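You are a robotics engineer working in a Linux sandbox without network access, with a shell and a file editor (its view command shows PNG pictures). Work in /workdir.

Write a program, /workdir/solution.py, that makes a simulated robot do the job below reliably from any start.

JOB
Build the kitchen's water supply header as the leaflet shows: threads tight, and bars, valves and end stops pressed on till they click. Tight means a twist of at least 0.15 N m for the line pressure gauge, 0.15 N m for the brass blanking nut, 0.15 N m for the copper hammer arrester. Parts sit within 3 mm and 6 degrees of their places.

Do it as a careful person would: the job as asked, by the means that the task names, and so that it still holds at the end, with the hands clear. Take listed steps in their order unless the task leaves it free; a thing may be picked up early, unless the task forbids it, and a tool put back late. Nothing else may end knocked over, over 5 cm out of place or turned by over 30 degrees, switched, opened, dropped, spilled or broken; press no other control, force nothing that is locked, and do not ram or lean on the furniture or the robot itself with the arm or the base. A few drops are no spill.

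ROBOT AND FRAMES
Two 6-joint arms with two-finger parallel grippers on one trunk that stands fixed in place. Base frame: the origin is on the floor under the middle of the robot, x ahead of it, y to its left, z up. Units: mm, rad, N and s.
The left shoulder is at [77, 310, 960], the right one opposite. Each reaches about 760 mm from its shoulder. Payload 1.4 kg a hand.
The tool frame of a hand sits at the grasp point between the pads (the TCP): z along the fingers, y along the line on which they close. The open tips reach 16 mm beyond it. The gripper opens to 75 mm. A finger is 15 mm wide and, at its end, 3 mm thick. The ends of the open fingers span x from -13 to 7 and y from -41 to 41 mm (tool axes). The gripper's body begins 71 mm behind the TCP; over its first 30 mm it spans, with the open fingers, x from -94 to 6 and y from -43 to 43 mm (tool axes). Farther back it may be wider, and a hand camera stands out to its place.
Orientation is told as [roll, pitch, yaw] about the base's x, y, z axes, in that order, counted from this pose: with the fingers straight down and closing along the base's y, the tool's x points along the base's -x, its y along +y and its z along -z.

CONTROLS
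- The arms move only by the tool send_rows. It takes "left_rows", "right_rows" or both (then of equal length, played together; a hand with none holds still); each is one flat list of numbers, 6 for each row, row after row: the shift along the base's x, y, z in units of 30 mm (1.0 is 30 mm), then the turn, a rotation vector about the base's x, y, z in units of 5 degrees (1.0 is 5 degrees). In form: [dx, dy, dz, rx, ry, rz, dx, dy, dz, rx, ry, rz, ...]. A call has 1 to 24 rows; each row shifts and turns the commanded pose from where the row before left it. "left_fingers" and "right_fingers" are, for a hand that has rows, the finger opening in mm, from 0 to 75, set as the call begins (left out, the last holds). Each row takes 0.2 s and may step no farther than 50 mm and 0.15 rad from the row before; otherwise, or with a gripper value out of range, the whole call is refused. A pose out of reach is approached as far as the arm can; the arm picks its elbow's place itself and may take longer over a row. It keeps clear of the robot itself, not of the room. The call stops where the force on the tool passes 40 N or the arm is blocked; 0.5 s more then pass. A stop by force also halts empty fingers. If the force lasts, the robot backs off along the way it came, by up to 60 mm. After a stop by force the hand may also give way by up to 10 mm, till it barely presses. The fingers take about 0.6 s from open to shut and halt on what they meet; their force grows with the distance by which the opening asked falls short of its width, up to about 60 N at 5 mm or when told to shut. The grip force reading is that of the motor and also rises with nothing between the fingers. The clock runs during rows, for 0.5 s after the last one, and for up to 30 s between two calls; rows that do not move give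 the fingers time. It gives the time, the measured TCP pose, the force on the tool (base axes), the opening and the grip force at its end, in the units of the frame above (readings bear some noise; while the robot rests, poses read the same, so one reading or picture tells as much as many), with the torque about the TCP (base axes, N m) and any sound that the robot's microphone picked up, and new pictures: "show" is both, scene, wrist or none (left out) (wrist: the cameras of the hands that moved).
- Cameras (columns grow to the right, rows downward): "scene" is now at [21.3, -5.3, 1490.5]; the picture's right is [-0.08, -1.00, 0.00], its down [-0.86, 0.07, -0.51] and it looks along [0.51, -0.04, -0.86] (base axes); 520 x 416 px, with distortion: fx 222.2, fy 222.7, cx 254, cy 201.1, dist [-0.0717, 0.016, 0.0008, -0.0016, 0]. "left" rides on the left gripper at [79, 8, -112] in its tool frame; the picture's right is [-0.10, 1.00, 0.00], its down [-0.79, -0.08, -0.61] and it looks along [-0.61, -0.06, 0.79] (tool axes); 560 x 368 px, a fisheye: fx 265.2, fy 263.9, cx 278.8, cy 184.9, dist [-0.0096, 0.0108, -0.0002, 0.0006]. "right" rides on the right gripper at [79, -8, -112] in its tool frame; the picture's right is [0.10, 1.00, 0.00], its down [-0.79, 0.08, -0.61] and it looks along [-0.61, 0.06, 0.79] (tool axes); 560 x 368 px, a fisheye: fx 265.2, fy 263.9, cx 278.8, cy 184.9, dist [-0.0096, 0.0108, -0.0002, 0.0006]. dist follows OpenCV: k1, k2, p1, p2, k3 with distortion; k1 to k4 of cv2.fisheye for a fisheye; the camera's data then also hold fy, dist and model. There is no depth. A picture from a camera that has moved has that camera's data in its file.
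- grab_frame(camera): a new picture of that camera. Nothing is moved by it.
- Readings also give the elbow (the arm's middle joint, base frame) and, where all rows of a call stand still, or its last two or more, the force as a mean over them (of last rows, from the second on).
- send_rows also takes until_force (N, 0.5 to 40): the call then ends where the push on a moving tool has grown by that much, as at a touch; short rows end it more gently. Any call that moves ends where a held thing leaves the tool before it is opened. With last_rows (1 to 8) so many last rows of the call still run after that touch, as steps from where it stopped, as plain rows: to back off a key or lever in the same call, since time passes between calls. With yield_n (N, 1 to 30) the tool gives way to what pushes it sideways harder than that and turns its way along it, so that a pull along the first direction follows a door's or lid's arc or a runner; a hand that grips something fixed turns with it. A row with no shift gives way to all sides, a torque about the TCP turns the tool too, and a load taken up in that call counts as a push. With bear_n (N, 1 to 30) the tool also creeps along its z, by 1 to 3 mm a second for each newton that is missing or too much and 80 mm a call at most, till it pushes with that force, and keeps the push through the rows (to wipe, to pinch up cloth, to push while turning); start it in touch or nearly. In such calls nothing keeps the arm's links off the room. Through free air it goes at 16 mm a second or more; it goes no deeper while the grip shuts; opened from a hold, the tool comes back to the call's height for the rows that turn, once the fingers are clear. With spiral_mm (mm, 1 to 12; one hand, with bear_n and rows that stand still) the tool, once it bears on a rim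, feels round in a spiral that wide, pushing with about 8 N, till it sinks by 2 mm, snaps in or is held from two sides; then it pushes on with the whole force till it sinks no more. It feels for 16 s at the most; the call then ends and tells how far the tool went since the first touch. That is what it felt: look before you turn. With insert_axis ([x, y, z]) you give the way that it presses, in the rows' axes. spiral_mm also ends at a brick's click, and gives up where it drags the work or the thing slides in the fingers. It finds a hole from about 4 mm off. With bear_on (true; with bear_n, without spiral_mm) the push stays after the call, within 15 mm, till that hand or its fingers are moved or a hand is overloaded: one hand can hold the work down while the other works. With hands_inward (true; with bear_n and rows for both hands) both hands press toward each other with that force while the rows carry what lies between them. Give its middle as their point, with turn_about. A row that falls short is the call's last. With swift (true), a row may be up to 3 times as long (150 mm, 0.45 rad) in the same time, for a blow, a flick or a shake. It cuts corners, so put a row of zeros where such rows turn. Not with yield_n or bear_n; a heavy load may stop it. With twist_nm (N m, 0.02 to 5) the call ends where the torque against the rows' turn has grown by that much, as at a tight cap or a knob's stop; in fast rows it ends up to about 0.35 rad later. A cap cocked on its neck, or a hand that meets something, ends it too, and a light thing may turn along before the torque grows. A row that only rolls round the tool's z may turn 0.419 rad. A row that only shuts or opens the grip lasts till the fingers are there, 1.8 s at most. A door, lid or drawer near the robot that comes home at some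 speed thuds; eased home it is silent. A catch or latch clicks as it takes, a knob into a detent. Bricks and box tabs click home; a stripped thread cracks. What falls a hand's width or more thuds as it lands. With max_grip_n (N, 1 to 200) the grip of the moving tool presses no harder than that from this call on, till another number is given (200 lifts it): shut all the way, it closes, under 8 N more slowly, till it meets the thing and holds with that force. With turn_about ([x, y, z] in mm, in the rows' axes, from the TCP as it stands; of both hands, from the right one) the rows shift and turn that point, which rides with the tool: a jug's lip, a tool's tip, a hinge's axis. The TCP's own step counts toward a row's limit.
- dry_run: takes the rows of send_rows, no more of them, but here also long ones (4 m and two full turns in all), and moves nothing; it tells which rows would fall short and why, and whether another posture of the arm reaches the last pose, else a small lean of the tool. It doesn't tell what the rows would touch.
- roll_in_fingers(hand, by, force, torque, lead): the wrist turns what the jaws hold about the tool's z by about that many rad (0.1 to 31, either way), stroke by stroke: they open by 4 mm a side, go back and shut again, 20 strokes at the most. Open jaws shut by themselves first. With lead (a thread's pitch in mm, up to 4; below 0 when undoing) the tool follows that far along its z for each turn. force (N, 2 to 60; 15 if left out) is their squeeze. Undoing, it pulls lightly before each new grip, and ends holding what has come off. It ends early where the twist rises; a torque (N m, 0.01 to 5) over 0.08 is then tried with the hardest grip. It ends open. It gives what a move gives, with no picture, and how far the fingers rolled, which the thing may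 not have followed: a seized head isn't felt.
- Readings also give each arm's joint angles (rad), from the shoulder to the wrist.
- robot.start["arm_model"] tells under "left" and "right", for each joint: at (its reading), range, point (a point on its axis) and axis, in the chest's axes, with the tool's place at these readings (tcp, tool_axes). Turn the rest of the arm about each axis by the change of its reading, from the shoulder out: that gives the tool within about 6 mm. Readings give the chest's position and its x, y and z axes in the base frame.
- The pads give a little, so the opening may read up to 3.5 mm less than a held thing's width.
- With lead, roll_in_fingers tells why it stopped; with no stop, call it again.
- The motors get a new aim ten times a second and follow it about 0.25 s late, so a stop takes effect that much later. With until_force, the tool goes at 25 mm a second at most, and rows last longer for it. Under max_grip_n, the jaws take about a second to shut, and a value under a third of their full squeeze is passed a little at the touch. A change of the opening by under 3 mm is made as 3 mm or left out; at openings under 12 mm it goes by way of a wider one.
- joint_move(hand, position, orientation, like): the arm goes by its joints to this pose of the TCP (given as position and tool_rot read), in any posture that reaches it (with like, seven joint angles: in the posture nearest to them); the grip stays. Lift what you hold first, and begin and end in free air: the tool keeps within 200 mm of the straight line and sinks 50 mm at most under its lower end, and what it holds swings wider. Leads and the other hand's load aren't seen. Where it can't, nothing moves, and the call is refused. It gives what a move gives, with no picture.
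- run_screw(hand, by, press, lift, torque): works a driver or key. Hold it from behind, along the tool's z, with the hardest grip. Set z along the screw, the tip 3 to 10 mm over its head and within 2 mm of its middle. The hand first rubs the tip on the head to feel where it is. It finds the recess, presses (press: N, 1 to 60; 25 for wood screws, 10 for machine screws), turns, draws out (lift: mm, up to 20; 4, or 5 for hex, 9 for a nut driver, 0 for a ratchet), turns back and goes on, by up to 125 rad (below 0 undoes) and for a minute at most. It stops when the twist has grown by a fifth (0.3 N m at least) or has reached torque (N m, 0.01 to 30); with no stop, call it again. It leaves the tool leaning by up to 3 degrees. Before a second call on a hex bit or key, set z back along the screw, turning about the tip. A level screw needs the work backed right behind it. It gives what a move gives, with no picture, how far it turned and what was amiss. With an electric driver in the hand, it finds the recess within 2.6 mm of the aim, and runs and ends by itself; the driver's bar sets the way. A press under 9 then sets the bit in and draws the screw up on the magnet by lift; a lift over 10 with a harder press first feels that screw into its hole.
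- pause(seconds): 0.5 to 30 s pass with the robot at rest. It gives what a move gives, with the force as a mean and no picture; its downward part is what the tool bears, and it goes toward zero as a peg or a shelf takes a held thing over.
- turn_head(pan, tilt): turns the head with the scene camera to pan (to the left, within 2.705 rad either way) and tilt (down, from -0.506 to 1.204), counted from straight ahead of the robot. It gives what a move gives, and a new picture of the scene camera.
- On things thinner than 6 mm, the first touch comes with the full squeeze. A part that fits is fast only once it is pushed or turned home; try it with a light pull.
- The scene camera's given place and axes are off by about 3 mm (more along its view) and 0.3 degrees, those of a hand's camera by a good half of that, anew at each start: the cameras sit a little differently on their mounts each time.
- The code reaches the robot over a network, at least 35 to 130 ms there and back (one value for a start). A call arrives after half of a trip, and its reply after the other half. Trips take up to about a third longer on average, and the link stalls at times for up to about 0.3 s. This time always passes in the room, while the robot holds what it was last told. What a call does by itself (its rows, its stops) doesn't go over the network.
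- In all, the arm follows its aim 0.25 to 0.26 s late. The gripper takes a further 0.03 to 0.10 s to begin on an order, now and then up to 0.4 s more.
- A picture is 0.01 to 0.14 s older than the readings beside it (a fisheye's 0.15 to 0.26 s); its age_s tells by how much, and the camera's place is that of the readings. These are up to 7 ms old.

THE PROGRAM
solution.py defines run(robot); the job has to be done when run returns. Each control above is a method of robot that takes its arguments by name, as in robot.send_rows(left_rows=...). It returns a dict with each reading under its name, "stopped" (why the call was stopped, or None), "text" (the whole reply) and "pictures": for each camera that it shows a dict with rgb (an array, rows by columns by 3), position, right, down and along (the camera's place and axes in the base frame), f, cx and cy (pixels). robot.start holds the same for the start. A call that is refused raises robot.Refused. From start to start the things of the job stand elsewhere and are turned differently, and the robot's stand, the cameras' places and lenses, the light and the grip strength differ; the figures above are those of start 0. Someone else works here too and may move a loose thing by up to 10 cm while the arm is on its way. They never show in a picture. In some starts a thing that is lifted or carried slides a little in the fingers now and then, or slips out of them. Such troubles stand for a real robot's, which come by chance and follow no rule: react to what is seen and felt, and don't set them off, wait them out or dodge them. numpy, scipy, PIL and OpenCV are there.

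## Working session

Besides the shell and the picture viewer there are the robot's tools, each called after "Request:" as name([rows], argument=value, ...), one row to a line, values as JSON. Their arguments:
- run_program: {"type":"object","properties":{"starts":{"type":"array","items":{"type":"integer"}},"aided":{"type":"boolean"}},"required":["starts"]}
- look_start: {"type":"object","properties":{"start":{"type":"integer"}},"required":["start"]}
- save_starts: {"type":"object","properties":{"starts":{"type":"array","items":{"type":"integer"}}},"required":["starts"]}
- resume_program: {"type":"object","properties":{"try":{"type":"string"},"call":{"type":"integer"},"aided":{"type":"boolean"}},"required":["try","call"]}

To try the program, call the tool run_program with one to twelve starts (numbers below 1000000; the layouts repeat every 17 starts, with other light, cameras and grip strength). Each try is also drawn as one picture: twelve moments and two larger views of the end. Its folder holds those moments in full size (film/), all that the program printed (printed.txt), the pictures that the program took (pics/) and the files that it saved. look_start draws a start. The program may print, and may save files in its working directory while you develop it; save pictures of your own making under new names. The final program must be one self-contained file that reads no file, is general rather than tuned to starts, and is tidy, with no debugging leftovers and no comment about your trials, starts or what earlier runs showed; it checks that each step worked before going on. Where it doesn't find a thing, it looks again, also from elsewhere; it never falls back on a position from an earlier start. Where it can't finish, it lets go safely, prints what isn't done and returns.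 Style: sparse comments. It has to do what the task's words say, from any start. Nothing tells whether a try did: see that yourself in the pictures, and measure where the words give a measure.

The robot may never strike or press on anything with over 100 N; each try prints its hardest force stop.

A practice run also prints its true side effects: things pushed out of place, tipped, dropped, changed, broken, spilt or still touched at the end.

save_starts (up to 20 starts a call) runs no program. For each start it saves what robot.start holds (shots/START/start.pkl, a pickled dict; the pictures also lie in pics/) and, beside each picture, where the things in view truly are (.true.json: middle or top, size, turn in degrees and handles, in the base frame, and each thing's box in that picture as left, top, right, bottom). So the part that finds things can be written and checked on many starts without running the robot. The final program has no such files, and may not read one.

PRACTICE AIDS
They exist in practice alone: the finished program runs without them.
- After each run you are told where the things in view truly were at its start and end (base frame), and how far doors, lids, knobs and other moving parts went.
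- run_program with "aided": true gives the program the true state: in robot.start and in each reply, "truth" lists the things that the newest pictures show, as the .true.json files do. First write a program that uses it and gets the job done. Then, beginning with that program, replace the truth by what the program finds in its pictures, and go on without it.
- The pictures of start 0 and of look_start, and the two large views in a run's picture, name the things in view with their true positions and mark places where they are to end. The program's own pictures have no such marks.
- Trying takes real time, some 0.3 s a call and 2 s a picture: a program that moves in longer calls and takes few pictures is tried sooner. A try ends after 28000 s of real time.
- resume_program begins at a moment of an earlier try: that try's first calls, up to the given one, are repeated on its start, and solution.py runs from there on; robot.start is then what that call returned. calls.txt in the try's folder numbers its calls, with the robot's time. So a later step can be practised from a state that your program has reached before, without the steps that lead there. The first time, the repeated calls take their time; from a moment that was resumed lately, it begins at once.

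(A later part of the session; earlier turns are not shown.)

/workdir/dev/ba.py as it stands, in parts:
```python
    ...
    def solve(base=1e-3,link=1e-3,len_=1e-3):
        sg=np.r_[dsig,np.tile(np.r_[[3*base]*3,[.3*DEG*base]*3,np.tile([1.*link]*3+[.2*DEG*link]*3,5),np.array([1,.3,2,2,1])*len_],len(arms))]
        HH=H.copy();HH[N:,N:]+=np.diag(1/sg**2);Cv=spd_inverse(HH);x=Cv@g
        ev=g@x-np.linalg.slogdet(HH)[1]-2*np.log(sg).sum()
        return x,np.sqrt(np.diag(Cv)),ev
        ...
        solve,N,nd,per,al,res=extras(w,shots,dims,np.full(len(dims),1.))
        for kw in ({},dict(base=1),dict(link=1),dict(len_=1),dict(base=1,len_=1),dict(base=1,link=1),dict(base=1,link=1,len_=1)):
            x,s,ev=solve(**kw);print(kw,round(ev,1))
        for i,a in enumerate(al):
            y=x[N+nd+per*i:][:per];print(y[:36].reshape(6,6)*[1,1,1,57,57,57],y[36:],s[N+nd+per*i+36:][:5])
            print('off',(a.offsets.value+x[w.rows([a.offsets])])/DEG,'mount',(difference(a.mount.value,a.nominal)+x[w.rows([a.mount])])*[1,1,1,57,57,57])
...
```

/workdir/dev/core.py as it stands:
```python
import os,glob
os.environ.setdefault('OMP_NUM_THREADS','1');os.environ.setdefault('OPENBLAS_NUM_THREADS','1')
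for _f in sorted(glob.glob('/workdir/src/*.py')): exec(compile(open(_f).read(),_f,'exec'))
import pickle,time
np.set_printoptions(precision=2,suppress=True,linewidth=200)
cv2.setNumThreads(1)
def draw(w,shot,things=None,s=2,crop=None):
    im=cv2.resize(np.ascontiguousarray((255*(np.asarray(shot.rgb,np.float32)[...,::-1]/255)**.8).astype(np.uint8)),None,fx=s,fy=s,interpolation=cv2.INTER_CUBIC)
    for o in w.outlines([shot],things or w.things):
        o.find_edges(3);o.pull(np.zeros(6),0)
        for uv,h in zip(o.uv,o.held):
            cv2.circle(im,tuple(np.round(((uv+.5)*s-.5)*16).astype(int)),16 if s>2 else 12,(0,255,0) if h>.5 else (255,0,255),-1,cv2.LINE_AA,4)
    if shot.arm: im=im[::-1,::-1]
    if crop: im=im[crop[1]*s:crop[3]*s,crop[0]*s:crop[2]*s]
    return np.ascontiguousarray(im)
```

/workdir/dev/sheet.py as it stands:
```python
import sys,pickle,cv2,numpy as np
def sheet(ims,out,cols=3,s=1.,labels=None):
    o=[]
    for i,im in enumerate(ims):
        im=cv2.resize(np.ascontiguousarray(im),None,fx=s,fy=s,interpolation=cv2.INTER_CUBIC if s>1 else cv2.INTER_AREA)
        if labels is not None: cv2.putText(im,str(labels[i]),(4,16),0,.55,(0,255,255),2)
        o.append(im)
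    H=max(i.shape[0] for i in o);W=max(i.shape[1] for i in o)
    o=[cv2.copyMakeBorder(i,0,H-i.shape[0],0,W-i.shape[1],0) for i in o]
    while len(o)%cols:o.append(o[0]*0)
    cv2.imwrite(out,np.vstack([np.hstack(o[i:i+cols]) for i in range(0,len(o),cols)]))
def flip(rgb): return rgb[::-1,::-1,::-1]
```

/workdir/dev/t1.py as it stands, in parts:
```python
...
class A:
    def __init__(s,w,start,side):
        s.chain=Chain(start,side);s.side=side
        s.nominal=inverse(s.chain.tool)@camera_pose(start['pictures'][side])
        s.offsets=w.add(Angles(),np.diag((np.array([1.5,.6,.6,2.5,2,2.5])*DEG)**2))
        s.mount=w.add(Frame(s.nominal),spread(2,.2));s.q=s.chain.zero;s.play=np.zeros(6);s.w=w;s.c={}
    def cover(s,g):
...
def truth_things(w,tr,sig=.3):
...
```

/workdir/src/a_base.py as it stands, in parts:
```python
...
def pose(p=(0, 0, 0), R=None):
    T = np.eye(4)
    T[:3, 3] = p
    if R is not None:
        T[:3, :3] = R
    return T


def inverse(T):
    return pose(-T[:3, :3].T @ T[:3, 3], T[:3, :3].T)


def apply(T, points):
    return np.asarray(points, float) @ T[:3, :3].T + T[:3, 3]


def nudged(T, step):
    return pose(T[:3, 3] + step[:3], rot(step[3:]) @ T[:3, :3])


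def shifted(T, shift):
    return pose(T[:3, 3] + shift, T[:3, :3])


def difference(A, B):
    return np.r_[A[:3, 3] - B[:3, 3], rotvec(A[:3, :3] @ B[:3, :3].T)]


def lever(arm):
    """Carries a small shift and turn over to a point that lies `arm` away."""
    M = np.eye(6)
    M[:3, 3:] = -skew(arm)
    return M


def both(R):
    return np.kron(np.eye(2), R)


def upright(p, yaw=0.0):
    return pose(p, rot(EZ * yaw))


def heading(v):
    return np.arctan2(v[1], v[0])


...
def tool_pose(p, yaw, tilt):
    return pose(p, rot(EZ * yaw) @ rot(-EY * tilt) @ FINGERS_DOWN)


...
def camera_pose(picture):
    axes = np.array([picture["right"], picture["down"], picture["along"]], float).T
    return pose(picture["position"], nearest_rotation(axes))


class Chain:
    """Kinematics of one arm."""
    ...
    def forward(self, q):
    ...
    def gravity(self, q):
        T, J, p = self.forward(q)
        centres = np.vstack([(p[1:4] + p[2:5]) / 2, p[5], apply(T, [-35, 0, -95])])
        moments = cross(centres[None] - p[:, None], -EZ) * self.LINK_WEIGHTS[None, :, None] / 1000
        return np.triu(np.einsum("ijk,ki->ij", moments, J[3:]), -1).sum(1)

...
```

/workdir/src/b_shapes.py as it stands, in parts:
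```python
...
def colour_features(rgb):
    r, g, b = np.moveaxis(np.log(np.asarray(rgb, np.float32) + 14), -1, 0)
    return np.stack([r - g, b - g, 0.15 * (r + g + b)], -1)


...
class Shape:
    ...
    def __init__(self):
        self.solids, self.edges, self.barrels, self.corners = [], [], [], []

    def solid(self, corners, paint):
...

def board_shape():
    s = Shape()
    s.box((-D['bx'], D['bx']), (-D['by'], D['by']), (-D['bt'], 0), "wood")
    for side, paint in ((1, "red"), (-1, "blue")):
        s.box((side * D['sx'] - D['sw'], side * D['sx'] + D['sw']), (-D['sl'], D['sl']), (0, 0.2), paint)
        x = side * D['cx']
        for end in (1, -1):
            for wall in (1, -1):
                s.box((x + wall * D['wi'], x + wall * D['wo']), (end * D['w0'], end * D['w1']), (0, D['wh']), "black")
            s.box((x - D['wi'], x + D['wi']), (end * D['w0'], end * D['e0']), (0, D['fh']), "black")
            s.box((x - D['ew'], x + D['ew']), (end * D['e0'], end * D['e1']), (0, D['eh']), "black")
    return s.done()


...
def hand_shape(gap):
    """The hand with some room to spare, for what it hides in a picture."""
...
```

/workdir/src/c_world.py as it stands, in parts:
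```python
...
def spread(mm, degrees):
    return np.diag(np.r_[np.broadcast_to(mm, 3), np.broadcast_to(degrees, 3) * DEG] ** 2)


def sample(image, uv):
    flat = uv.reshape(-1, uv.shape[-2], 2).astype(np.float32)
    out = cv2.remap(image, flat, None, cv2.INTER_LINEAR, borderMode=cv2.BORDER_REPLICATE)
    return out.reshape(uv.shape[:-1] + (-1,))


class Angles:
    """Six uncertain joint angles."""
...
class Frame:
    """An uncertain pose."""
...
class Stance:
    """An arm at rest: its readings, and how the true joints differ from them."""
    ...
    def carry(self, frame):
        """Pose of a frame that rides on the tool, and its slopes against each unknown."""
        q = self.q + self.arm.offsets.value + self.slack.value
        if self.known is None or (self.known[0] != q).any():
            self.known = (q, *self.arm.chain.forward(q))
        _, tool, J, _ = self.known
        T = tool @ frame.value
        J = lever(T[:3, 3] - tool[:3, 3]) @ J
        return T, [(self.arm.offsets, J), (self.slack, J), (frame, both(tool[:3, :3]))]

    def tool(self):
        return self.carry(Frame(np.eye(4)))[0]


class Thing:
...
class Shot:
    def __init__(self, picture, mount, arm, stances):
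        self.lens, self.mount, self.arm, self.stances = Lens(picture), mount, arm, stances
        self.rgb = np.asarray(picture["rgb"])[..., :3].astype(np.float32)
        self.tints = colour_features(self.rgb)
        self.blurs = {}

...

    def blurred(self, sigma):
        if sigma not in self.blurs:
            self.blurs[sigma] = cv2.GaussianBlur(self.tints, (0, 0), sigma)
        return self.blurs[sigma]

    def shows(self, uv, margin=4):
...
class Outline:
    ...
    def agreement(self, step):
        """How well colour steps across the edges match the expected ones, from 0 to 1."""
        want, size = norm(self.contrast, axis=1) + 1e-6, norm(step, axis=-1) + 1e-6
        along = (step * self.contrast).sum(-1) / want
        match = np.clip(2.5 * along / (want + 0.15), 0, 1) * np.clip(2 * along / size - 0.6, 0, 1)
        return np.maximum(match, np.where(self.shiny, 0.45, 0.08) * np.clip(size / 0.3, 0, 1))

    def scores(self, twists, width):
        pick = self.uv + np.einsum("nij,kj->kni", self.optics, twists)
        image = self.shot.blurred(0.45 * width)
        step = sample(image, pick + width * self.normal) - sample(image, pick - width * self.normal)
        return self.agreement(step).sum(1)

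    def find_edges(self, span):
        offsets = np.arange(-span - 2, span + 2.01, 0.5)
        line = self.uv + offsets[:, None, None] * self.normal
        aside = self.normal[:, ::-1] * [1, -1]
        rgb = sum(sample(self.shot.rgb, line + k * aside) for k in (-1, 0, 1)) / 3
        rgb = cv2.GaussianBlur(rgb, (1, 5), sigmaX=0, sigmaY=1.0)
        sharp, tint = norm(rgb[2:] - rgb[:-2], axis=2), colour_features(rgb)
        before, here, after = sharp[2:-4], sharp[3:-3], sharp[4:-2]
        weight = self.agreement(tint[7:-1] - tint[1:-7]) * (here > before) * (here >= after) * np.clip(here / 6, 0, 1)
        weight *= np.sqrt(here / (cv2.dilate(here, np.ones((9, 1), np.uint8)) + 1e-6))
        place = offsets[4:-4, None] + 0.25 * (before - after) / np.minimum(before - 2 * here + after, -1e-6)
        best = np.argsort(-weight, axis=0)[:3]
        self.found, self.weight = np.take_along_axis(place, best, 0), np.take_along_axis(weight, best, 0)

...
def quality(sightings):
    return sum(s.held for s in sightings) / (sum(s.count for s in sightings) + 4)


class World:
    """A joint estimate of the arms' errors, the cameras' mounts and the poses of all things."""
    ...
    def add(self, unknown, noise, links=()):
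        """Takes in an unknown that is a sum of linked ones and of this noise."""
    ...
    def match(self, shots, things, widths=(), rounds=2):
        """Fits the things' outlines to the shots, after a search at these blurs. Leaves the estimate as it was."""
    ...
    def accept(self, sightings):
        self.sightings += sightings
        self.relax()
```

```bash
cd /workdir; python3 - <<'E'
import re
p='src/c_world.py';s=open(p).read()
s=s.replace('''        _, tool, J, _ = self.known
        T = tool @ frame.value
        J = lever(T[:3, 3] - tool[:3, 3]) @ J
        return T, [(self.arm.offsets, J), (self.slack, J), (frame, both(tool[:3, :3]))]
''','''        _, tool, J, _ = self.known
        base = self.arm.base.value
        tool = base @ shifted(tool, -self.arm.chain.points[0])
        T = tool @ frame.value
        J = lever(T[:3, 3] - tool[:3, 3]) @ both(base[:3, :3]) @ J
        return T, [(self.arm.offsets, J), (self.slack, J), (frame, both(tool[:3, :3])),
                   (self.arm.base, lever(T[:3, 3] - base[:3, 3]))]
''')
open(p,'w').write(s)
p='dev/t1.py';s=open(p).read()
s=s.replace("s.mount=w.add(Frame(s.nominal),spread(2,.2));","s.base=w.add(Frame(pose(s.chain.points[0])),spread([6,5,3],[.3,.5,.3]));s.mount=w.add(Frame(s.nominal),spread(2,.2));")
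s=s.replace("[1.5,.6,.6,2.5,2,2.5]","[1.,1,1,3,2,3]")
open(p,'w').write(s)
p='src/b_shapes.py';s=open(p).read()
s=s.replace("def board_shape():","D.update(wi=14.8,wo=18.8,w0=112.6,w1=130.2,wh=30.5,fh=6.5,e0=135.3,e1=139,eh=15.7,ew=14.8,bl=134.6,bw=13.5,bh=27.8,sr=7.6,sh=45.8,tr=7.7,th=39.5,ir=7.5,il=156.5,vb=7.7,l0=19,pr=7.8,pb=5.6,er=12.3,ec=23,eg=3.4)\n\n\ndef board_shape():")
open(p,'w').write(s)
p='dev/ba.py';s=open(p).read()
s=s.replace("({},dict(base=1),dict(link=1),dict(len_=1),dict(base=1,len_=1),dict(base=1,link=1),dict(base=1,link=1,len_=1))","({},dict(len_=1),dict(link=1))")
s=s.replace("        for i,a in enumerate(al):","        print({(k,h):round(np.mean([r[2] for r in res if r[:2]==(k,h)]),2) for k,h in set(r[:2] for r in res)})\n        for i,a in enumerate(al):\n            print('slack',np.std([sh.stances[a].slack.value for sh in shots if sh.arm is a],0)/DEG*10,'base',difference(a.base.value,pose(a.chain.points[0]))*[1,1,1,57,57,57])")
s=s.replace("print(y[:36].reshape(6,6)*[1,1,1,57,57,57],y[36:],s[N+nd+per*i+36:][:5])","print(y[6:36].reshape(5,6)[:,:3].ravel())")
open(p,'w').write(s)
E
cd dev; time python3 ba.py
```

```text
{} -231.8
{'len_': 1} -227.4
{'link': 1} -257.4
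{('valve', 'left'): np.float64(0.35), ('board', 'left'): np.float64(0.33), ('valve', 'right'): np.float64(0.39), ('stop', 'left'): np.float64(0.29), ('board', 'right'): np.float64(0.39), ('stop', 'right'): np.float64(0.39), ('bar', 'left'): np.float64(0.35), ('pipe', 'left'): np.float64(0.36), ('bar', 'right'): np.float64(0.41), ('pipe', 'right'): np.float64(0.42)}
slack [0.44 0.32 0.21 0.53 0.41 0.72] base [ 7.39  0.74 -3.16 -0.22 -0.55 -0.  ]
[-0.59 -0.31 -0.44 -0.    0.02  0.22  0.09  0.08  0.16  0.24  0.16 -0.1   0.26  0.13 -0.31]
off [ 0.05 -0.12 -0.4   2.17  0.39  1.21] mount [-3.63  2.22  1.43 -0.11  0.2  -0.06]
slack [0.59 0.35 0.18 0.7  0.51 0.47] base [-0.25  0.02 -0.78 -0.03 -0.68  0.02]
[-0.94  0.33 -0.25 -0.15 -0.25  0.26  0.1  -0.44 -0.    0.04 -0.39  0.99  0.6   0.35  0.6 ]
off [ 0.28 -0.11 -0.25 -0.17  0.65  1.28] mount [-0.25  0.17 -2.43 -0.28  0.11  0.  ]
bx=104.8 by=169.8 bt=16.7 sx=50.0 sw=9.8 sl=99.9 cx=50.1 wi=14.8 wo=18.9 w0=112.5 w1=129.9 wh=29.7 fh=6.9 e0=135.1 e1=139.1 eh=14.2 ew=15.5 bl=134.4 bw=13.4 bh=27.7 p0=-89.7 p1=-29.6 p2=30.3 p3=90.2 sr=7.7 sh=45.5 tr=7.4 th=39.0 ir=7.0 il=156.1 vr=13.0 vb=7.7 v0=1.5 v1=6.2 v2=51.9 v3=56.5 l0=18.5 l1=24.7 lw=2.9 lz0=13.5 lz1=44.4 pr=7.8 pb=5.4 er=12.3 ec=22.8 et=9.5 eg=4.1
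{} 1816.9
{'len_': 1} 1824.9
{'link': 1} 2222.6
{('valve', 'left'): np.float64(0.35), ('board', 'left'): np.float64(0.38), ('valve', 'right'): np.float64(0.37), ('stop', 'left'): np.float64(0.3), ('board', 'right'): np.float64(0.39), ('stop', 'right'): np.float64(0.4), ('bar', 'left'): np.float64(0.37), ('pipe', 'left'): np.float64(0.37), ('bar', 'right'): np.float64(0.42), ('pipe', 'right'): np.float64(0.39)}
slack [0.6  0.41 0.25 0.68 0.42 0.92] base [ 1.18  3.3  -0.25 -0.01 -0.99  0.  ]
[-0.09  0.   -0.24 -0.06  0.02  0.43  0.2   0.2  -0.01  0.11  0.14  0.07 -0.27  0.7   0.62]
off [ 0.06  0.12 -0.    0.07 -0.19  3.68] mount [-1.22  0.72 -2.14 -0.18  0.02 -0.03]
slack [1.53 1.11 0.71 1.76 1.2  1.73] base [ 16.29  -1.56 -11.02  -0.3   -0.2   -0.04]
[-2.34  1.3  -0.64 -0.2  -0.07 -3.13 -0.56  0.16  0.01  0.75 -0.68  2.44  0.39 -1.26  0.13]
off [-0.26  0.26 -1.28  5.41 -1.96 -3.3 ] mount [ 2.31  1.39  1.93  0.05 -0.12 -0.05]
bx=104.8 by=170.0 bt=16.6 sx=50.1 sw=9.8 sl=100.0 cx=50.1 wi=15.0 wo=18.8 w0=112.5 w1=130.0 wh=29.7 fh=6.8 e0=135.3 e1=139.2 eh=14.0 ew=15.6 bl=134.4 bw=13.2 bh=27.8 p0=-89.7 p1=-29.6 p2=30.4 p3=90.3 sr=7.7 sh=45.7 tr=7.4 th=39.1 ir=7.1 il=156.3 vr=13.0 vb=7.8 v0=1.5 v1=6.1 v2=52.0 v3=56.5 l0=18.5 l1=24.8 lw=3.0 lz0=13.6 lz1=44.2 pr=7.8 pb=5.6 er=12.3 ec=22.8 et=9.5 eg=4.0
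real	0m52.017s
user	0m50.147s
sys	0m1.810s
```

```bash
cd /workdir; python3 - <<'E'
p='src/c_world.py';s=open(p).read()
s=s.replace('''        self.rgb = np.asarray(picture["rgb"])[..., :3].astype(np.float32)
        self.tints = colour_features(self.rgb)
''','''        self.rgb = np.ascontiguousarray(np.asarray(picture["rgb"], np.uint8)[..., :3])
''')
s=s.replace('''    def blurred(self, sigma):
        if sigma not in self.blurs:
            self.blurs[sigma] = cv2.GaussianBlur(self.tints, (0, 0), sigma)
        return self.blurs[sigma]
''','''    def tints(self, uv, blur):
        if blur not in self.blurs:
            smooth = cv2.GaussianBlur(colour_features(self.rgb), (0, 0), blur)
            self.blurs[blur] = np.clip(smooth * 48 + 128.5, 0, 255).astype(np.uint8)
        return (sample(self.blurs[blur], uv).astype(np.float32) - 128) / 48
''')
s=s.replace('''        image = self.shot.blurred(0.45 * width)
        step = sample(image, pick + width * self.normal) - sample(image, pick - width * self.normal)
        return self.agreement(step).sum(1)
''','''        after, before = (self.shot.tints(pick + k * width * self.normal, 0.45 * width) for k in (1, -1))
        return self.agreement(after - before).sum(1)
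''')
s=s.replace('''        rgb = sum(sample(self.shot.rgb, line + k * aside) for k in (-1, 0, 1)) / 3
''','''        rgb = sum(sample(self.shot.rgb, line + k * aside).astype(np.float32) for k in (-1, 0, 1)) / 3
''')
open(p,'w').write(s)
p='src/b_shapes.py';s=open(p).read()
s=s.replace("def board_shape():","D.update(wh=29.8,fh=6.8,eh=14,ew=15.6,bl=134.5,bw=13.4,tr=7.5,th=39.2,ir=7.1,l0=18.5,l1=24.8,lz0=13.6,lz1=44.3,eg=4,ec=22.8,sr=7.7,bt=16.5,p0=-90,p1=-30,p2=30,p3=90)\n\n\ndef board_shape():")
s=s.replace('''        self.solids, self.edges, self.barrels, self.corners = [], [], [], []
''','''        self.solids, self.edges, self.barrels, self.corners = [], [], [], []
''')
open(p,'w').write(s)
E
cat > src/d_arm.py <<'E'
# ---------------------------------------------------------------- moving

class Trouble(Exception):
    pass


def blend(A, B, count):
    step = difference(B, A)
    return [nudged(A, step * (i + 1) / count) for i in range(count)]


def subdivide(poses, mm, degrees):
    path = []
    for A, B in zip(poses, poses[1:]):
        step = difference(B, A)
        path += blend(A, B, int(max(norm(step[:3]) / mm, norm(step[3:]) / DEG / degrees)) + 1)
    return path


class Arm:
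    PLAY = np.array([0.11, 0, 0, 0, 0.05, 0]) * DEG
    SAG = np.array([0, 0.045, 0.07, 0.15, 0.15, 0]) * DEG
    SLACK = np.diag((np.array([0.06, 0.04, 0.04, 0.08, 0.06, 0.1]) * DEG) ** 2)

    def __init__(self, rig, side):
        start, world = rig.robot.start, rig.world
        self.rig, self.side, self.sign = rig, side, 1 if side == "left" else -1
        self.chain = Chain(start, side)
        self.given_mount = inverse(self.chain.tool) @ camera_pose(start["pictures"][side])
        self.offsets = world.add(Angles(), np.diag((np.array([1, 1, 1, 3, 2, 3]) * DEG) ** 2))
        self.base = world.add(Frame(pose(self.chain.points[0])), spread([6, 5, 3], [0.4, 0.7, 0.3]))
        self.mount = world.add(Frame(self.given_mount), spread(2, 0.2))
        self.q, self.read, self.aim = self.chain.zero, self.chain.tool, self.chain.tool
        self.gap, self.play, self.travel = start[side + "_finger_gap"], np.zeros(6), 0.0
        self.force, self.torque = np.zeros(3), np.zeros(3)
        self.last = Stance(self, self.bent(self.q), self.gap, world.add(Angles(), self.SLACK))
        self.covers, self.load = {}, None

    def cover(self, gap):
        return self.covers.get(round(gap)) or self.covers.setdefault(round(gap), hand_shape(round(gap)))

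    def bent(self, q):
        return q + self.play + self.SAG * self.chain.gravity(q)

    def pass_through(self, q):
        self.play = np.clip(self.play - (q - self.q), -self.PLAY, self.PLAY)
        self.travel += abs(q - self.q).max()
        self.q = q

    def note(self, read):
        self.read = read
        self.pass_through(self.chain.solve(read, self.q)[0])

    @property
    def stance(self):
        if self.travel > 0.002 or abs(self.gap - self.last.gap) > 1:
            kept = 0.9 * np.exp(-self.travel / 0.3)
            slack = self.rig.world.add(Angles(kept * self.last.slack.value), (1 - kept ** 2) * self.SLACK,
                                       [(self.last.slack, kept * np.eye(6))])
            self.last, self.travel = Stance(self, self.bent(self.q), self.gap, slack), 0.0
        elif self.travel:
            self.last, self.travel = Stance(self, self.bent(self.q), self.gap, self.last.slack), 0.0
        return self.last

    @property
    def T(self):
        return self.stance.tool()

    def joints_for(self, T, seed=None):
        """The readings at which the tool truly has this pose, or None where it is out of reach."""
        chain = self.chain
        local = shifted(inverse(self.base.value) @ T, chain.points[0])
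        if seed is None:
            turn = -self.sign * heading(local[:3, 3] - chain.points[0])
            seed = np.array([turn, 0.9, 1.0, 0.4, np.pi / 2, 0])
        q, found = chain.solve(local, seed)
        q = q - self.offsets.value - self.SAG * chain.gravity(q)
        inside = (q > chain.low + 0.04).all() and (q < chain.high - 0.04).all() and q[2] > 0.42
        return q if found and inside else None

    def readings_along(self, path):
        slack = 0.9 * self.stance.slack.value
        start = previous = self.q + self.play
        play, joints = self.play, []
        for T in path:
            q = self.joints_for(T, previous)
            if q is None:
                raise Trouble(f"the {self.side} arm can't reach {np.round(T[:3, 3])}")
            q = q - slack * np.exp(-abs(q - start).max() / 0.3)
            play = np.where(abs(q - previous) > 0.02 * DEG, -self.PLAY * np.sign(q - previous), play)
            joints.append(q - play)
            previous = q
        return joints

    def send(self, steps, fingers=None, **options):
        rows = np.reshape(steps, (-1, 6)) / np.r_[[30] * 3, [5 * DEG] * 3]
        options[self.side + "_rows"] = [float(v) for v in rows.ravel()]
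        if fingers is not None:
            options[self.side + "_fingers"] = float(np.clip(fingers, 0, 75))
        reply = self.rig.call("send_rows", **options)
        for step in np.reshape(steps, (-1, 6)):
            self.aim = nudged(self.aim, step)
        if reply["stopped"] or any(k in options for k in ("bear_n", "yield_n")):
            self.aim = self.read
        return reply

    def follow(self, poses, mm=40, degrees=7, rest=0, **options):
        """Takes the tool through these true poses."""
        joints = self.readings_along(subdivide([self.T, *poses], mm, degrees))
        reads = [self.aim] + [self.chain.forward(q)[0] for q in joints]
        steps = [difference(B, A) for A, B in zip(reads, reads[1:])] + [np.zeros(6)] * rest
        for q in joints[:-1]:
            self.pass_through(q)
        for first in range(0, len(steps), 24):
            reply = self.send(steps[first:first + 24], **options)
            if reply["stopped"]:
                break
        return reply

    def creep(self, T, mm=0.5, tries=3, point=np.zeros(3)):
        """Works against the joints' friction till a point on the tool is where this pose puts it."""
        for _ in range(tries):
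            now = self.T
            if norm(apply(T, point) - apply(now, point)) < mm and norm(difference(T, now)[3:]) < mm * DEG:
                return True
            wanted = self.chain.forward(self.readings_along([T])[0])[0]
            self.send([difference(wanted, self.read)])
        return False

    def set_fingers(self, gap, **options):
        return self.send([np.zeros(6)], fingers=gap, **options)


class Rig:
    def __init__(self, robot):
        self.robot, self.world, self.heard = robot, World(), []
        self.arms = self.left, self.right = Arm(self, "left"), Arm(self, "right")

    def call(self, name, **arguments):
        reply = getattr(self.robot, name)(**arguments)
        for arm in self.arms:
            if arm.side + "_position" in reply:
                turn = Rotation.from_euler("xyz", reply[arm.side + "_tool_rot"]).as_matrix()
                arm.note(pose(reply[arm.side + "_position"], turn @ FINGERS_DOWN))
                arm.gap = reply[arm.side + "_finger_gap"]
                arm.force, arm.torque = (np.array(reply[arm.side + k]) for k in ("_wrist_force", "_ft_torque"))
        return reply

    def shoot(self, arm):
        picture = self.call("grab_frame", camera=arm.side)["pictures"][arm.side]
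        arm.note(camera_pose(picture) @ inverse(arm.given_mount))
        return Shot(picture, arm.mount, arm, {a: a.stance for a in self.arms})

    def overview(self, pan=0.0, tilt=0.95):
        picture = self.call("turn_head", pan=pan, tilt=tilt)["pictures"]["scene"]
        mount = self.world.add(Frame(camera_pose(picture)), spread(3, 0.3))
        return Shot(picture, mount, None, {a: a.stance for a in self.arms})

    def settle(self, shots=()):
        needed = [t.frame for t in self.world.things]
        for arm in self.arms:
            needed += [arm.offsets, arm.base, arm.mount, arm.last.slack]
        for shot in shots:
            needed += [shot.mount] + [stance.slack for stance in shot.stances.values()]
        self.world.settle(needed)
E
cat > dev/harness.py <<'E'
from core import *
import core,io,sys,traceback
SKIP=('left_','right_','chest','head','time','left joints','right joints')
def notes(r): return [l for l in r['text'].split('\n') if not l.startswith(SKIP)]
class Tap:
    """Logs calls; counts them for checkpoints."""
    def __init__(s,robot,n=0,verbose=False):
        s._r=robot;s.start=robot.start;s.Refused=robot.Refused;s.n=n;s.f=open('calls.pkl','wb');s.verbose=verbose;s.last=None;s.truth=None;s.t=0
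        s._log('start',{},robot.start)
    def _log(s,name,kw,r):
        d={k:v for k,v in r.items() if k!='pictures'}
        d['pictures']={c:{**{k:v for k,v in p.items() if k!='rgb'},'png':cv2.imencode('.png',p['rgb'])[1]} for c,p in (r.get('pictures') or {}).items()}
        pickle.dump((s.n,name,kw,d),s.f);s.f.flush()
    def __getattr__(s,name):
        def f(**kw):
            s.n+=1;r=getattr(s._r,name)(**kw);s._log(name,kw,r);s.last=r;s.t=r.get('time',s.t)
            if r.get('truth'):s.truth=r['truth']
            if s.verbose and name!='grab_frame' and (notes(r) or r['stopped']):print(f'  #{s.n}',r['stopped'] or '',notes(r))
            return r
        return f
def readlog(path):
    out=[];f=open(path+'/calls.pkl','rb')
    while True:
        try:n,name,kw,d=pickle.load(f)
        except Exception:return out
        for p in d['pictures'].values():p['rgb']=cv2.imdecode(p.pop('png'),1)
        out.append((n,name,kw,d))
def save(job,name):
    robot=job.robot;job.robot=None
    Shot.__getstate__=lambda s:{**s.__dict__,'blurs':{}}
    pickle.dump((robot.n,job),open(f'ck_{name}.pkl','wb'));job.robot=robot
    print(f'== checkpoint {name} at call {robot.n} t={robot.t}')
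def load(path,robot=None,verbose=True):
    n,job=pickle.load(open(path if path.startswith('/') else '/workdir/runs/'+path,'rb'))
    job.robot=Tap(robot,n,verbose) if robot else None
    return job
def pr(*a): print(*[np.round(x,1) if isinstance(x,(np.ndarray,float,np.floating)) else x for x in a],flush=True)
def d6(A,B): return difference(A,B)*[1,1,1,57.3,57.3,57.3]
E
cat > solution.py <<'E'
import sys; sys.path.insert(0,'/workdir/dev')
from harness import *
from t1 import truth_things
def run(robot):
    robot=Tap(robot,verbose=True); rig=Rig(robot); w=rig.world
    truth=robot.start['truth']; truth=truth['things'] if isinstance(truth,dict) else truth
    ov=rig.overview()
    b=Thing('board','',board_shape(),w.add(Frame(upright([555,20,756.5])),spread([40,40,1],[.05,.05,3])));w.things.append(b)
    S=w.match([ov],[b],(3,1.5));w.accept(S);pr('board',b.p,quality(S))
    truth_things(w,truth,3.)
    shots=[ov];bx,by=b.p[:2]
    for a in rig.arms:
        s=a.sign
        views=[((bx-60,by+s*90,930),-30,12),((bx+10,by+s*60,900),-55,42),((bx+30,by+s*70,880),5,42),((bx-20,by+s*10,860),-25,30),
               ((bx-10,s*300,900),-30,35),((bx,s*340,900),30,38),((bx-130,s*330,900),0,5),((bx-150,s*270,880),25,5),((bx-150,s*400,880),-30,10),((bx-170,by+s*130,880),-45,5)]
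        for i,(p,y,t) in enumerate(views):
            T=tool_pose(p,s*y*DEG,t*DEG)
            while a.joints_for(T) is None: t+=5;T=tool_pose(p,s*y*DEG,t*DEG)
            a.follow([T],rest=1);t0=time.time();sh=rig.shoot(a);shots.append(sh)
            if i<4:
                S=w.match([sh],[b],(6,3,1.5));w.accept(S);q=quality(S)
                S=w.match([sh],w.things[1:],(3,1.5))
            else: S=w.match([sh],w.things,(3,1.5))
            S=[x for x in S if x.held>.3*x.count];w.accept(S)
            pr(a.side,i,t,round(q,2),round(quality(S),2),len(S),time.time()-t0,a.offsets.value/DEG,d6(a.read,a.aim))
        a.follow([tool_pose((330,s*430,950),0,15*DEG)])
    for a in rig.arms: pr(d6(a.base.value,pose(a.chain.points[0])),d6(a.mount.value,a.given_mount),np.std([x.stances[a].slack.value for x in shots if x.arm is a],0)/DEG*10)
    for t in w.things: pr(t.name,t.p)
    rig.shots=shots;save(rig,'cal')
E
```

```text
(no output)
```

Request:
run_program(starts=[3], aided=true)

```text
start 3: the program ran to its end; ended at 65 s after 43 calls; force stops 0; side effects: none; picture: runs/006_start3/film.png
truly, at the start (base frame, mm): red test pipe middle [373.0, -213.0, 787.0], turned -92.0 degrees; red test pipe middle [541.0, -220.0, 787.0], turned -92.0 degrees; blue test pipe middle [429.0, -215.0, 787.0], turned -92.0 degrees; blue test pipe middle [597.0, -222.0, 787.0], turned -92.0 degrees; blue test pipe middle [485.0, -217.0, 787.0], turned -92.0 degrees; red header bar middle [470.0, 356.0, 773.0], turned 4.0 degrees; red push-fit valve middle [370.0, -285.0, 779.0], turned -2.0 degrees; brass end stop middle [370.0, 206.0, 763.0], turned -86.0 degrees; red push-fit valve middle [538.0, -292.0, 779.0], turned -2.0 degrees; brass end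 stop middle [537.0, 219.0, 763.0], turned -86.0 degrees; blue header bar middle [479.0, -355.0, 773.0], turned -2.0 degrees; blue push-fit valve middle [426.0, -287.0, 779.0], turned -2.0 degrees; brass end stop middle [426.0, 211.0, 763.0], turned -86.0 degrees; blue push-fit valve middle [594.0, -294.0, 779.0], turned -2.0 degrees; brass end stop middle [593.0, 223.0, 763.0], turned -86.0 degrees; blue push-fit valve middle [482.0, -289.0, 779.0], turned -2.0 degrees
truly, at the end (base frame, mm): red test pipe middle [373.0, -213.0, 787.0], turned -92.0 degrees; red test pipe middle [541.0, -220.0, 787.0], turned -92.0 degrees; blue test pipe middle [429.0, -215.0, 787.0], turned -92.0 degrees; blue test pipe middle [597.0, -222.0, 787.0], turned -92.0 degrees; blue test pipe middle [485.0, -217.0, 787.0], turned -92.0 degrees; red header bar middle [470.0, 356.0, 773.0], turned 4.0 degrees; red push-fit valve middle [370.0, -285.0, 779.0], turned -2.0 degrees; brass end stop middle [370.0, 206.0, 763.0], turned -86.0 degrees; red push-fit valve middle [538.0, -292.0, 779.0], turned -2.0 degrees; brass end stop middle [537.0, 219.0, 763.0], turned -86.0 degrees; blue header bar middle [479.0, -355.0, 773.0], turned -2.0 degrees; blue push-fit valve middle [426.0, -287.0, 779.0], turned -2.0 degrees; brass end stop middle [426.0, 211.0, 763.0], turned -86.0 degrees; blue push-fit valve middle [594.0, -294.0, 779.0], turned -2.0 degrees; brass end stop middle [593.0, 223.0, 763.0], turned -86.0 degrees; blue push-fit valve middle [482.0, -289.0, 779.0], turned -2.0 degrees
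 0.6 10 2.7 [-0.3 -0.3 -0.2  1.2 -0.3 -3.4] [-0.8  0.8  1.7 -0.4 -0.4 -0.1]
left 1 42 0.7 0.5 11 1.9 [-0.2 -0.1 -0.4  1.3 -0.7 -3.3] [-1.2 -1.1 -4.6  0.2  0.3  0.2]
left 2 42 0.7 0.7 3 1.2 [-0.1  0.  -0.3  1.2 -0.8 -3.3] [ 0.5  1.1  2.2 -0.  -0.1 -0.1]
left 3 30 0.7 0.6 10 1.5 [-0.2  0.1  0.1  1.4 -0.9 -3.4] [ 4.   0.3  3.2 -0.2 -0.6  0.6]
left 4 35 0.7 0.6 16 1.7 [-0.1  0.4 -0.1  1.4 -0.7 -3.3] [-2.2  3.6 -2.7  0.   0.8  0.3]
left 5 38 0.7 0.6 3 1.4 [-0.1  0.3  0.   1.4 -0.8 -3.3] [-0.4  0.5  0.6 -0.  -0.1 -0. ]
left 6 5 0.7 0.7 8 1.3 [-0.1  0.3 -0.3  1.8 -0.8 -3.3] [-1.5  0.4 -2.7  0.4  0.1  0.1]
left 7 5 0.7 0.7 4 1.2 [-0.1  0.3 -0.4  1.9 -0.9 -3.3] [ 0.4 -1.2  0.3 -0.2  0.6 -0.1]
left 8 10 0.7 0.6 16 1.6 [-0.1  0.3 -0.3  1.9 -0.9 -3.3] [-1.6 -1.8 -1.9  0.3  0.2  0.2]
left 9 5 0.7 0.6 5 1.4 [-0.1  0.4 -0.5  2.  -0.8 -3.4] [ 1.7 -1.5 -0.6 -0.4 -0.  -0. ]
right 0 12 0.7 0.7 8 2.3 [ 0.6 -0.5 -0.1 -3.   0.2 -3.3] [ 2.1 -2.4  3.9  0.2 -0.3  0.1]
right 1 42 0.7 0.7 5 1.9 [ 0.3 -0.8 -0.4 -2.7  0.2 -3.7] [-0.1  0.9  2.7 -0.2 -0.2 -0.3]
right 2 42 0.7 0.7 3 1.3 [ 0.2 -0.8  0.2 -3.   0.1 -3.8] [ 1.5 -0.3  1.7  0.  -0.4  0.1]
right 3 30 0.7 0.7 4 1.5 [ 0.2 -0.7  0.3 -2.9 -0.  -3.8] [ 2.2  2.9  3.3  0.2 -0.4 -0.3]
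right 4 35 0.7 0.7 14 1.6 [ 0.2 -0.2 -0.2 -2.8  0.2 -3.8] [ 0.7 -0.8 -2.9 -0.1  0.3 -0.3]
right 5 38 0.7 0.7 6 1.5 [ 0.3 -0.4 -0.1 -2.7  0.1 -3.7] [ 0.9 -0.4  2.6  0.1 -0.3  0.2]
right 6 5 0.7 0.7 12 1.5 [ 0.3 -0.4 -0.2 -2.7 -0.  -3.7] [ 0.6 -0.2  0.6 -0.1 -0.1 -0.1]
right 7 5 0.7 0.7 10 1.5 [ 0.2 -0.5 -0.4 -2.5 -0.1 -3.7] [-0.  -0.9 -1.5  0.1  0.7  0. ]
right 8 10 0.7 0.7 13 1.5 [ 0.2 -0.3 -0.6 -2.4  0.  -3.8] [ 0.4  2.4  0.7 -0.2  0.2 -0.1]
right 9 5 0.7 0.7 10 1.8 [ 0.2 -0.3 -0.6 -2.3  0.1 -3.8] [ 2.5  0.6  3.4  0.4 -0.5  0.2]
[ 7.6 -0.6 -5.7  0.2 -1.3  0. ] [ 1.   0.3 -3.6  0.1 -0.   0. ] [0.7 0.3 0.2 0.5 0.5 0.8]
[-11.6   1.4  -3.3  -0.1  -0.5   0. ] [-0.9 -2.   0.4 -0.1 -0.1  0. ] [0.8 0.3 0.1 0.4 0.6 1.1]
board [538.2  -0.2 757.9]
red pipe [ 373.8 -212.9  750.4]
red pipe [ 541.7 -220.   749.8]
blue pipe [ 429.6 -215.5  750.4]
blue pipe [ 597.5 -222.5  749.7]
blue pipe [ 485.5 -217.9  750.5]
red bar [480.5 357.6 750.1]
red valve [ 371.  -278.6  749.9]
stop [369.8 206.6 750.1]
red valve [ 538.8 -285.8  749.8]
stop [537.2 219.2 749.9]
blue bar [ 489.8 -355.9  750. ]
blue valve [ 427.  -281.   749.8]
stop [425.5 210.9 750. ]
blue valve [ 594.9 -288.4  749.5]
stop [593.1 223.5 749.9]
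blue valve [ 482.9 -283.5  749.8]
== checkpoint cal at call 43 t=64.8
```

```bash
cd /workdir; ls -la . src dev runs; wc -l src/*.py dev/*.py
```

```text
.:
total 48
drwxr-xr-x  9 agent agent 4096 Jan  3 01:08 .
drwxr-xr-x 22 root  root  4096 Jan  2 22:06 ..
drwxr-xr-x  3 agent agent 4096 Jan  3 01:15 dev
drwxr-xr-x  2 agent agent 4096 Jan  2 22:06 pics
drwxr-xr-x  8 agent agent 4096 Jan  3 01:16 runs
drwxr-xr-x 19 agent agent 4096 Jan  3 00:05 shots
-rw-r--r--  1 agent agent 1806 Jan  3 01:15 solution.py
drwxr-xr-x  2 agent agent 4096 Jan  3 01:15 src
drwxr-xr-x  3 agent agent 4096 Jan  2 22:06 start0
-rw-r--r--  1 agent agent  295 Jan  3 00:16 up.py
drwxr-xr-x  2 agent agent 4096 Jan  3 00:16 v

dev:
total 64
drwxr-xr-x 3 agent agent 4096 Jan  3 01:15 .
drwxr-xr-x 9 agent agent 4096 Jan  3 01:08 ..
drwxr-xr-x 2 agent agent 4096 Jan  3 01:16 __pycache__
-rw-r--r-- 1 agent agent 4174 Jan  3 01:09 ba.py
-rw-r--r-- 1 agent agent 1898 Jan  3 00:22 cam.py
-rw-r--r-- 1 agent agent  917 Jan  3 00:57 core.py
-rw-r--r-- 1 agent agent 1552 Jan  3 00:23 ex.py
-rw-r--r-- 1 agent agent 2028 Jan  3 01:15 harness.py
-rw-r--r-- 1 agent agent 2595 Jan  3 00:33 kfit.py
-rw-r--r-- 1 agent agent 1421 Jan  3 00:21 kin.py
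-rw-r--r-- 1 agent agent 4530 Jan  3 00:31 sfm.py
-rw-r--r-- 1 agent agent  652 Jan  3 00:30 sheet.py
-rw-r--r-- 1 agent agent 3031 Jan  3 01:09 t1.py
-rw-r--r-- 1 agent agent 1888 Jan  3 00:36 world.py

runs:
total 32
drwxr-xr-x 8 agent agent 4096 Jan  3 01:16 .
drwxr-xr-x 9 agent agent 4096 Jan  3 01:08 ..
drwxr-xr-x 4 agent agent 4096 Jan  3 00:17 002_start0
drwxr-xr-x 4 agent agent 4096 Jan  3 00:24 003_start0
drwxr-xr-x 4 agent agent 4096 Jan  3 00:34 004_start0
drwxr-xr-x 4 agent agent 4096 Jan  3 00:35 004_start14
drwxr-xr-x 4 agent agent 4096 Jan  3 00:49 005_start0
drwxr-xr-x 4 agent agent 4096 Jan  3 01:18 006_start3

src:
total 52
drwxr-xr-x 2 agent agent  4096 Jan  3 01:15 .
drwxr-xr-x 9 agent agent  4096 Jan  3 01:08 ..
-rw-r--r-- 1 agent agent  5677 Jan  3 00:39 a_base.py
-rw-r--r-- 1 agent agent 10606 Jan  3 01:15 b_shapes.py
-rw-r--r-- 1 agent agent 16238 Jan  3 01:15 c_world.py
-rw-r--r-- 1 agent agent  7434 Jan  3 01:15 d_arm.py
  190 src/a_base.py
  229 src/b_shapes.py
  345 src/c_world.py
  165 src/d_arm.py
   54 dev/ba.py
   36 dev/cam.py
   15 dev/core.py
   29 dev/ex.py
   38 dev/harness.py
   49 dev/kfit.py
   28 dev/kin.py
   62 dev/sfm.py
   12 dev/sheet.py
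   53 dev/t1.py
   30 dev/world.py
 1335 total
```

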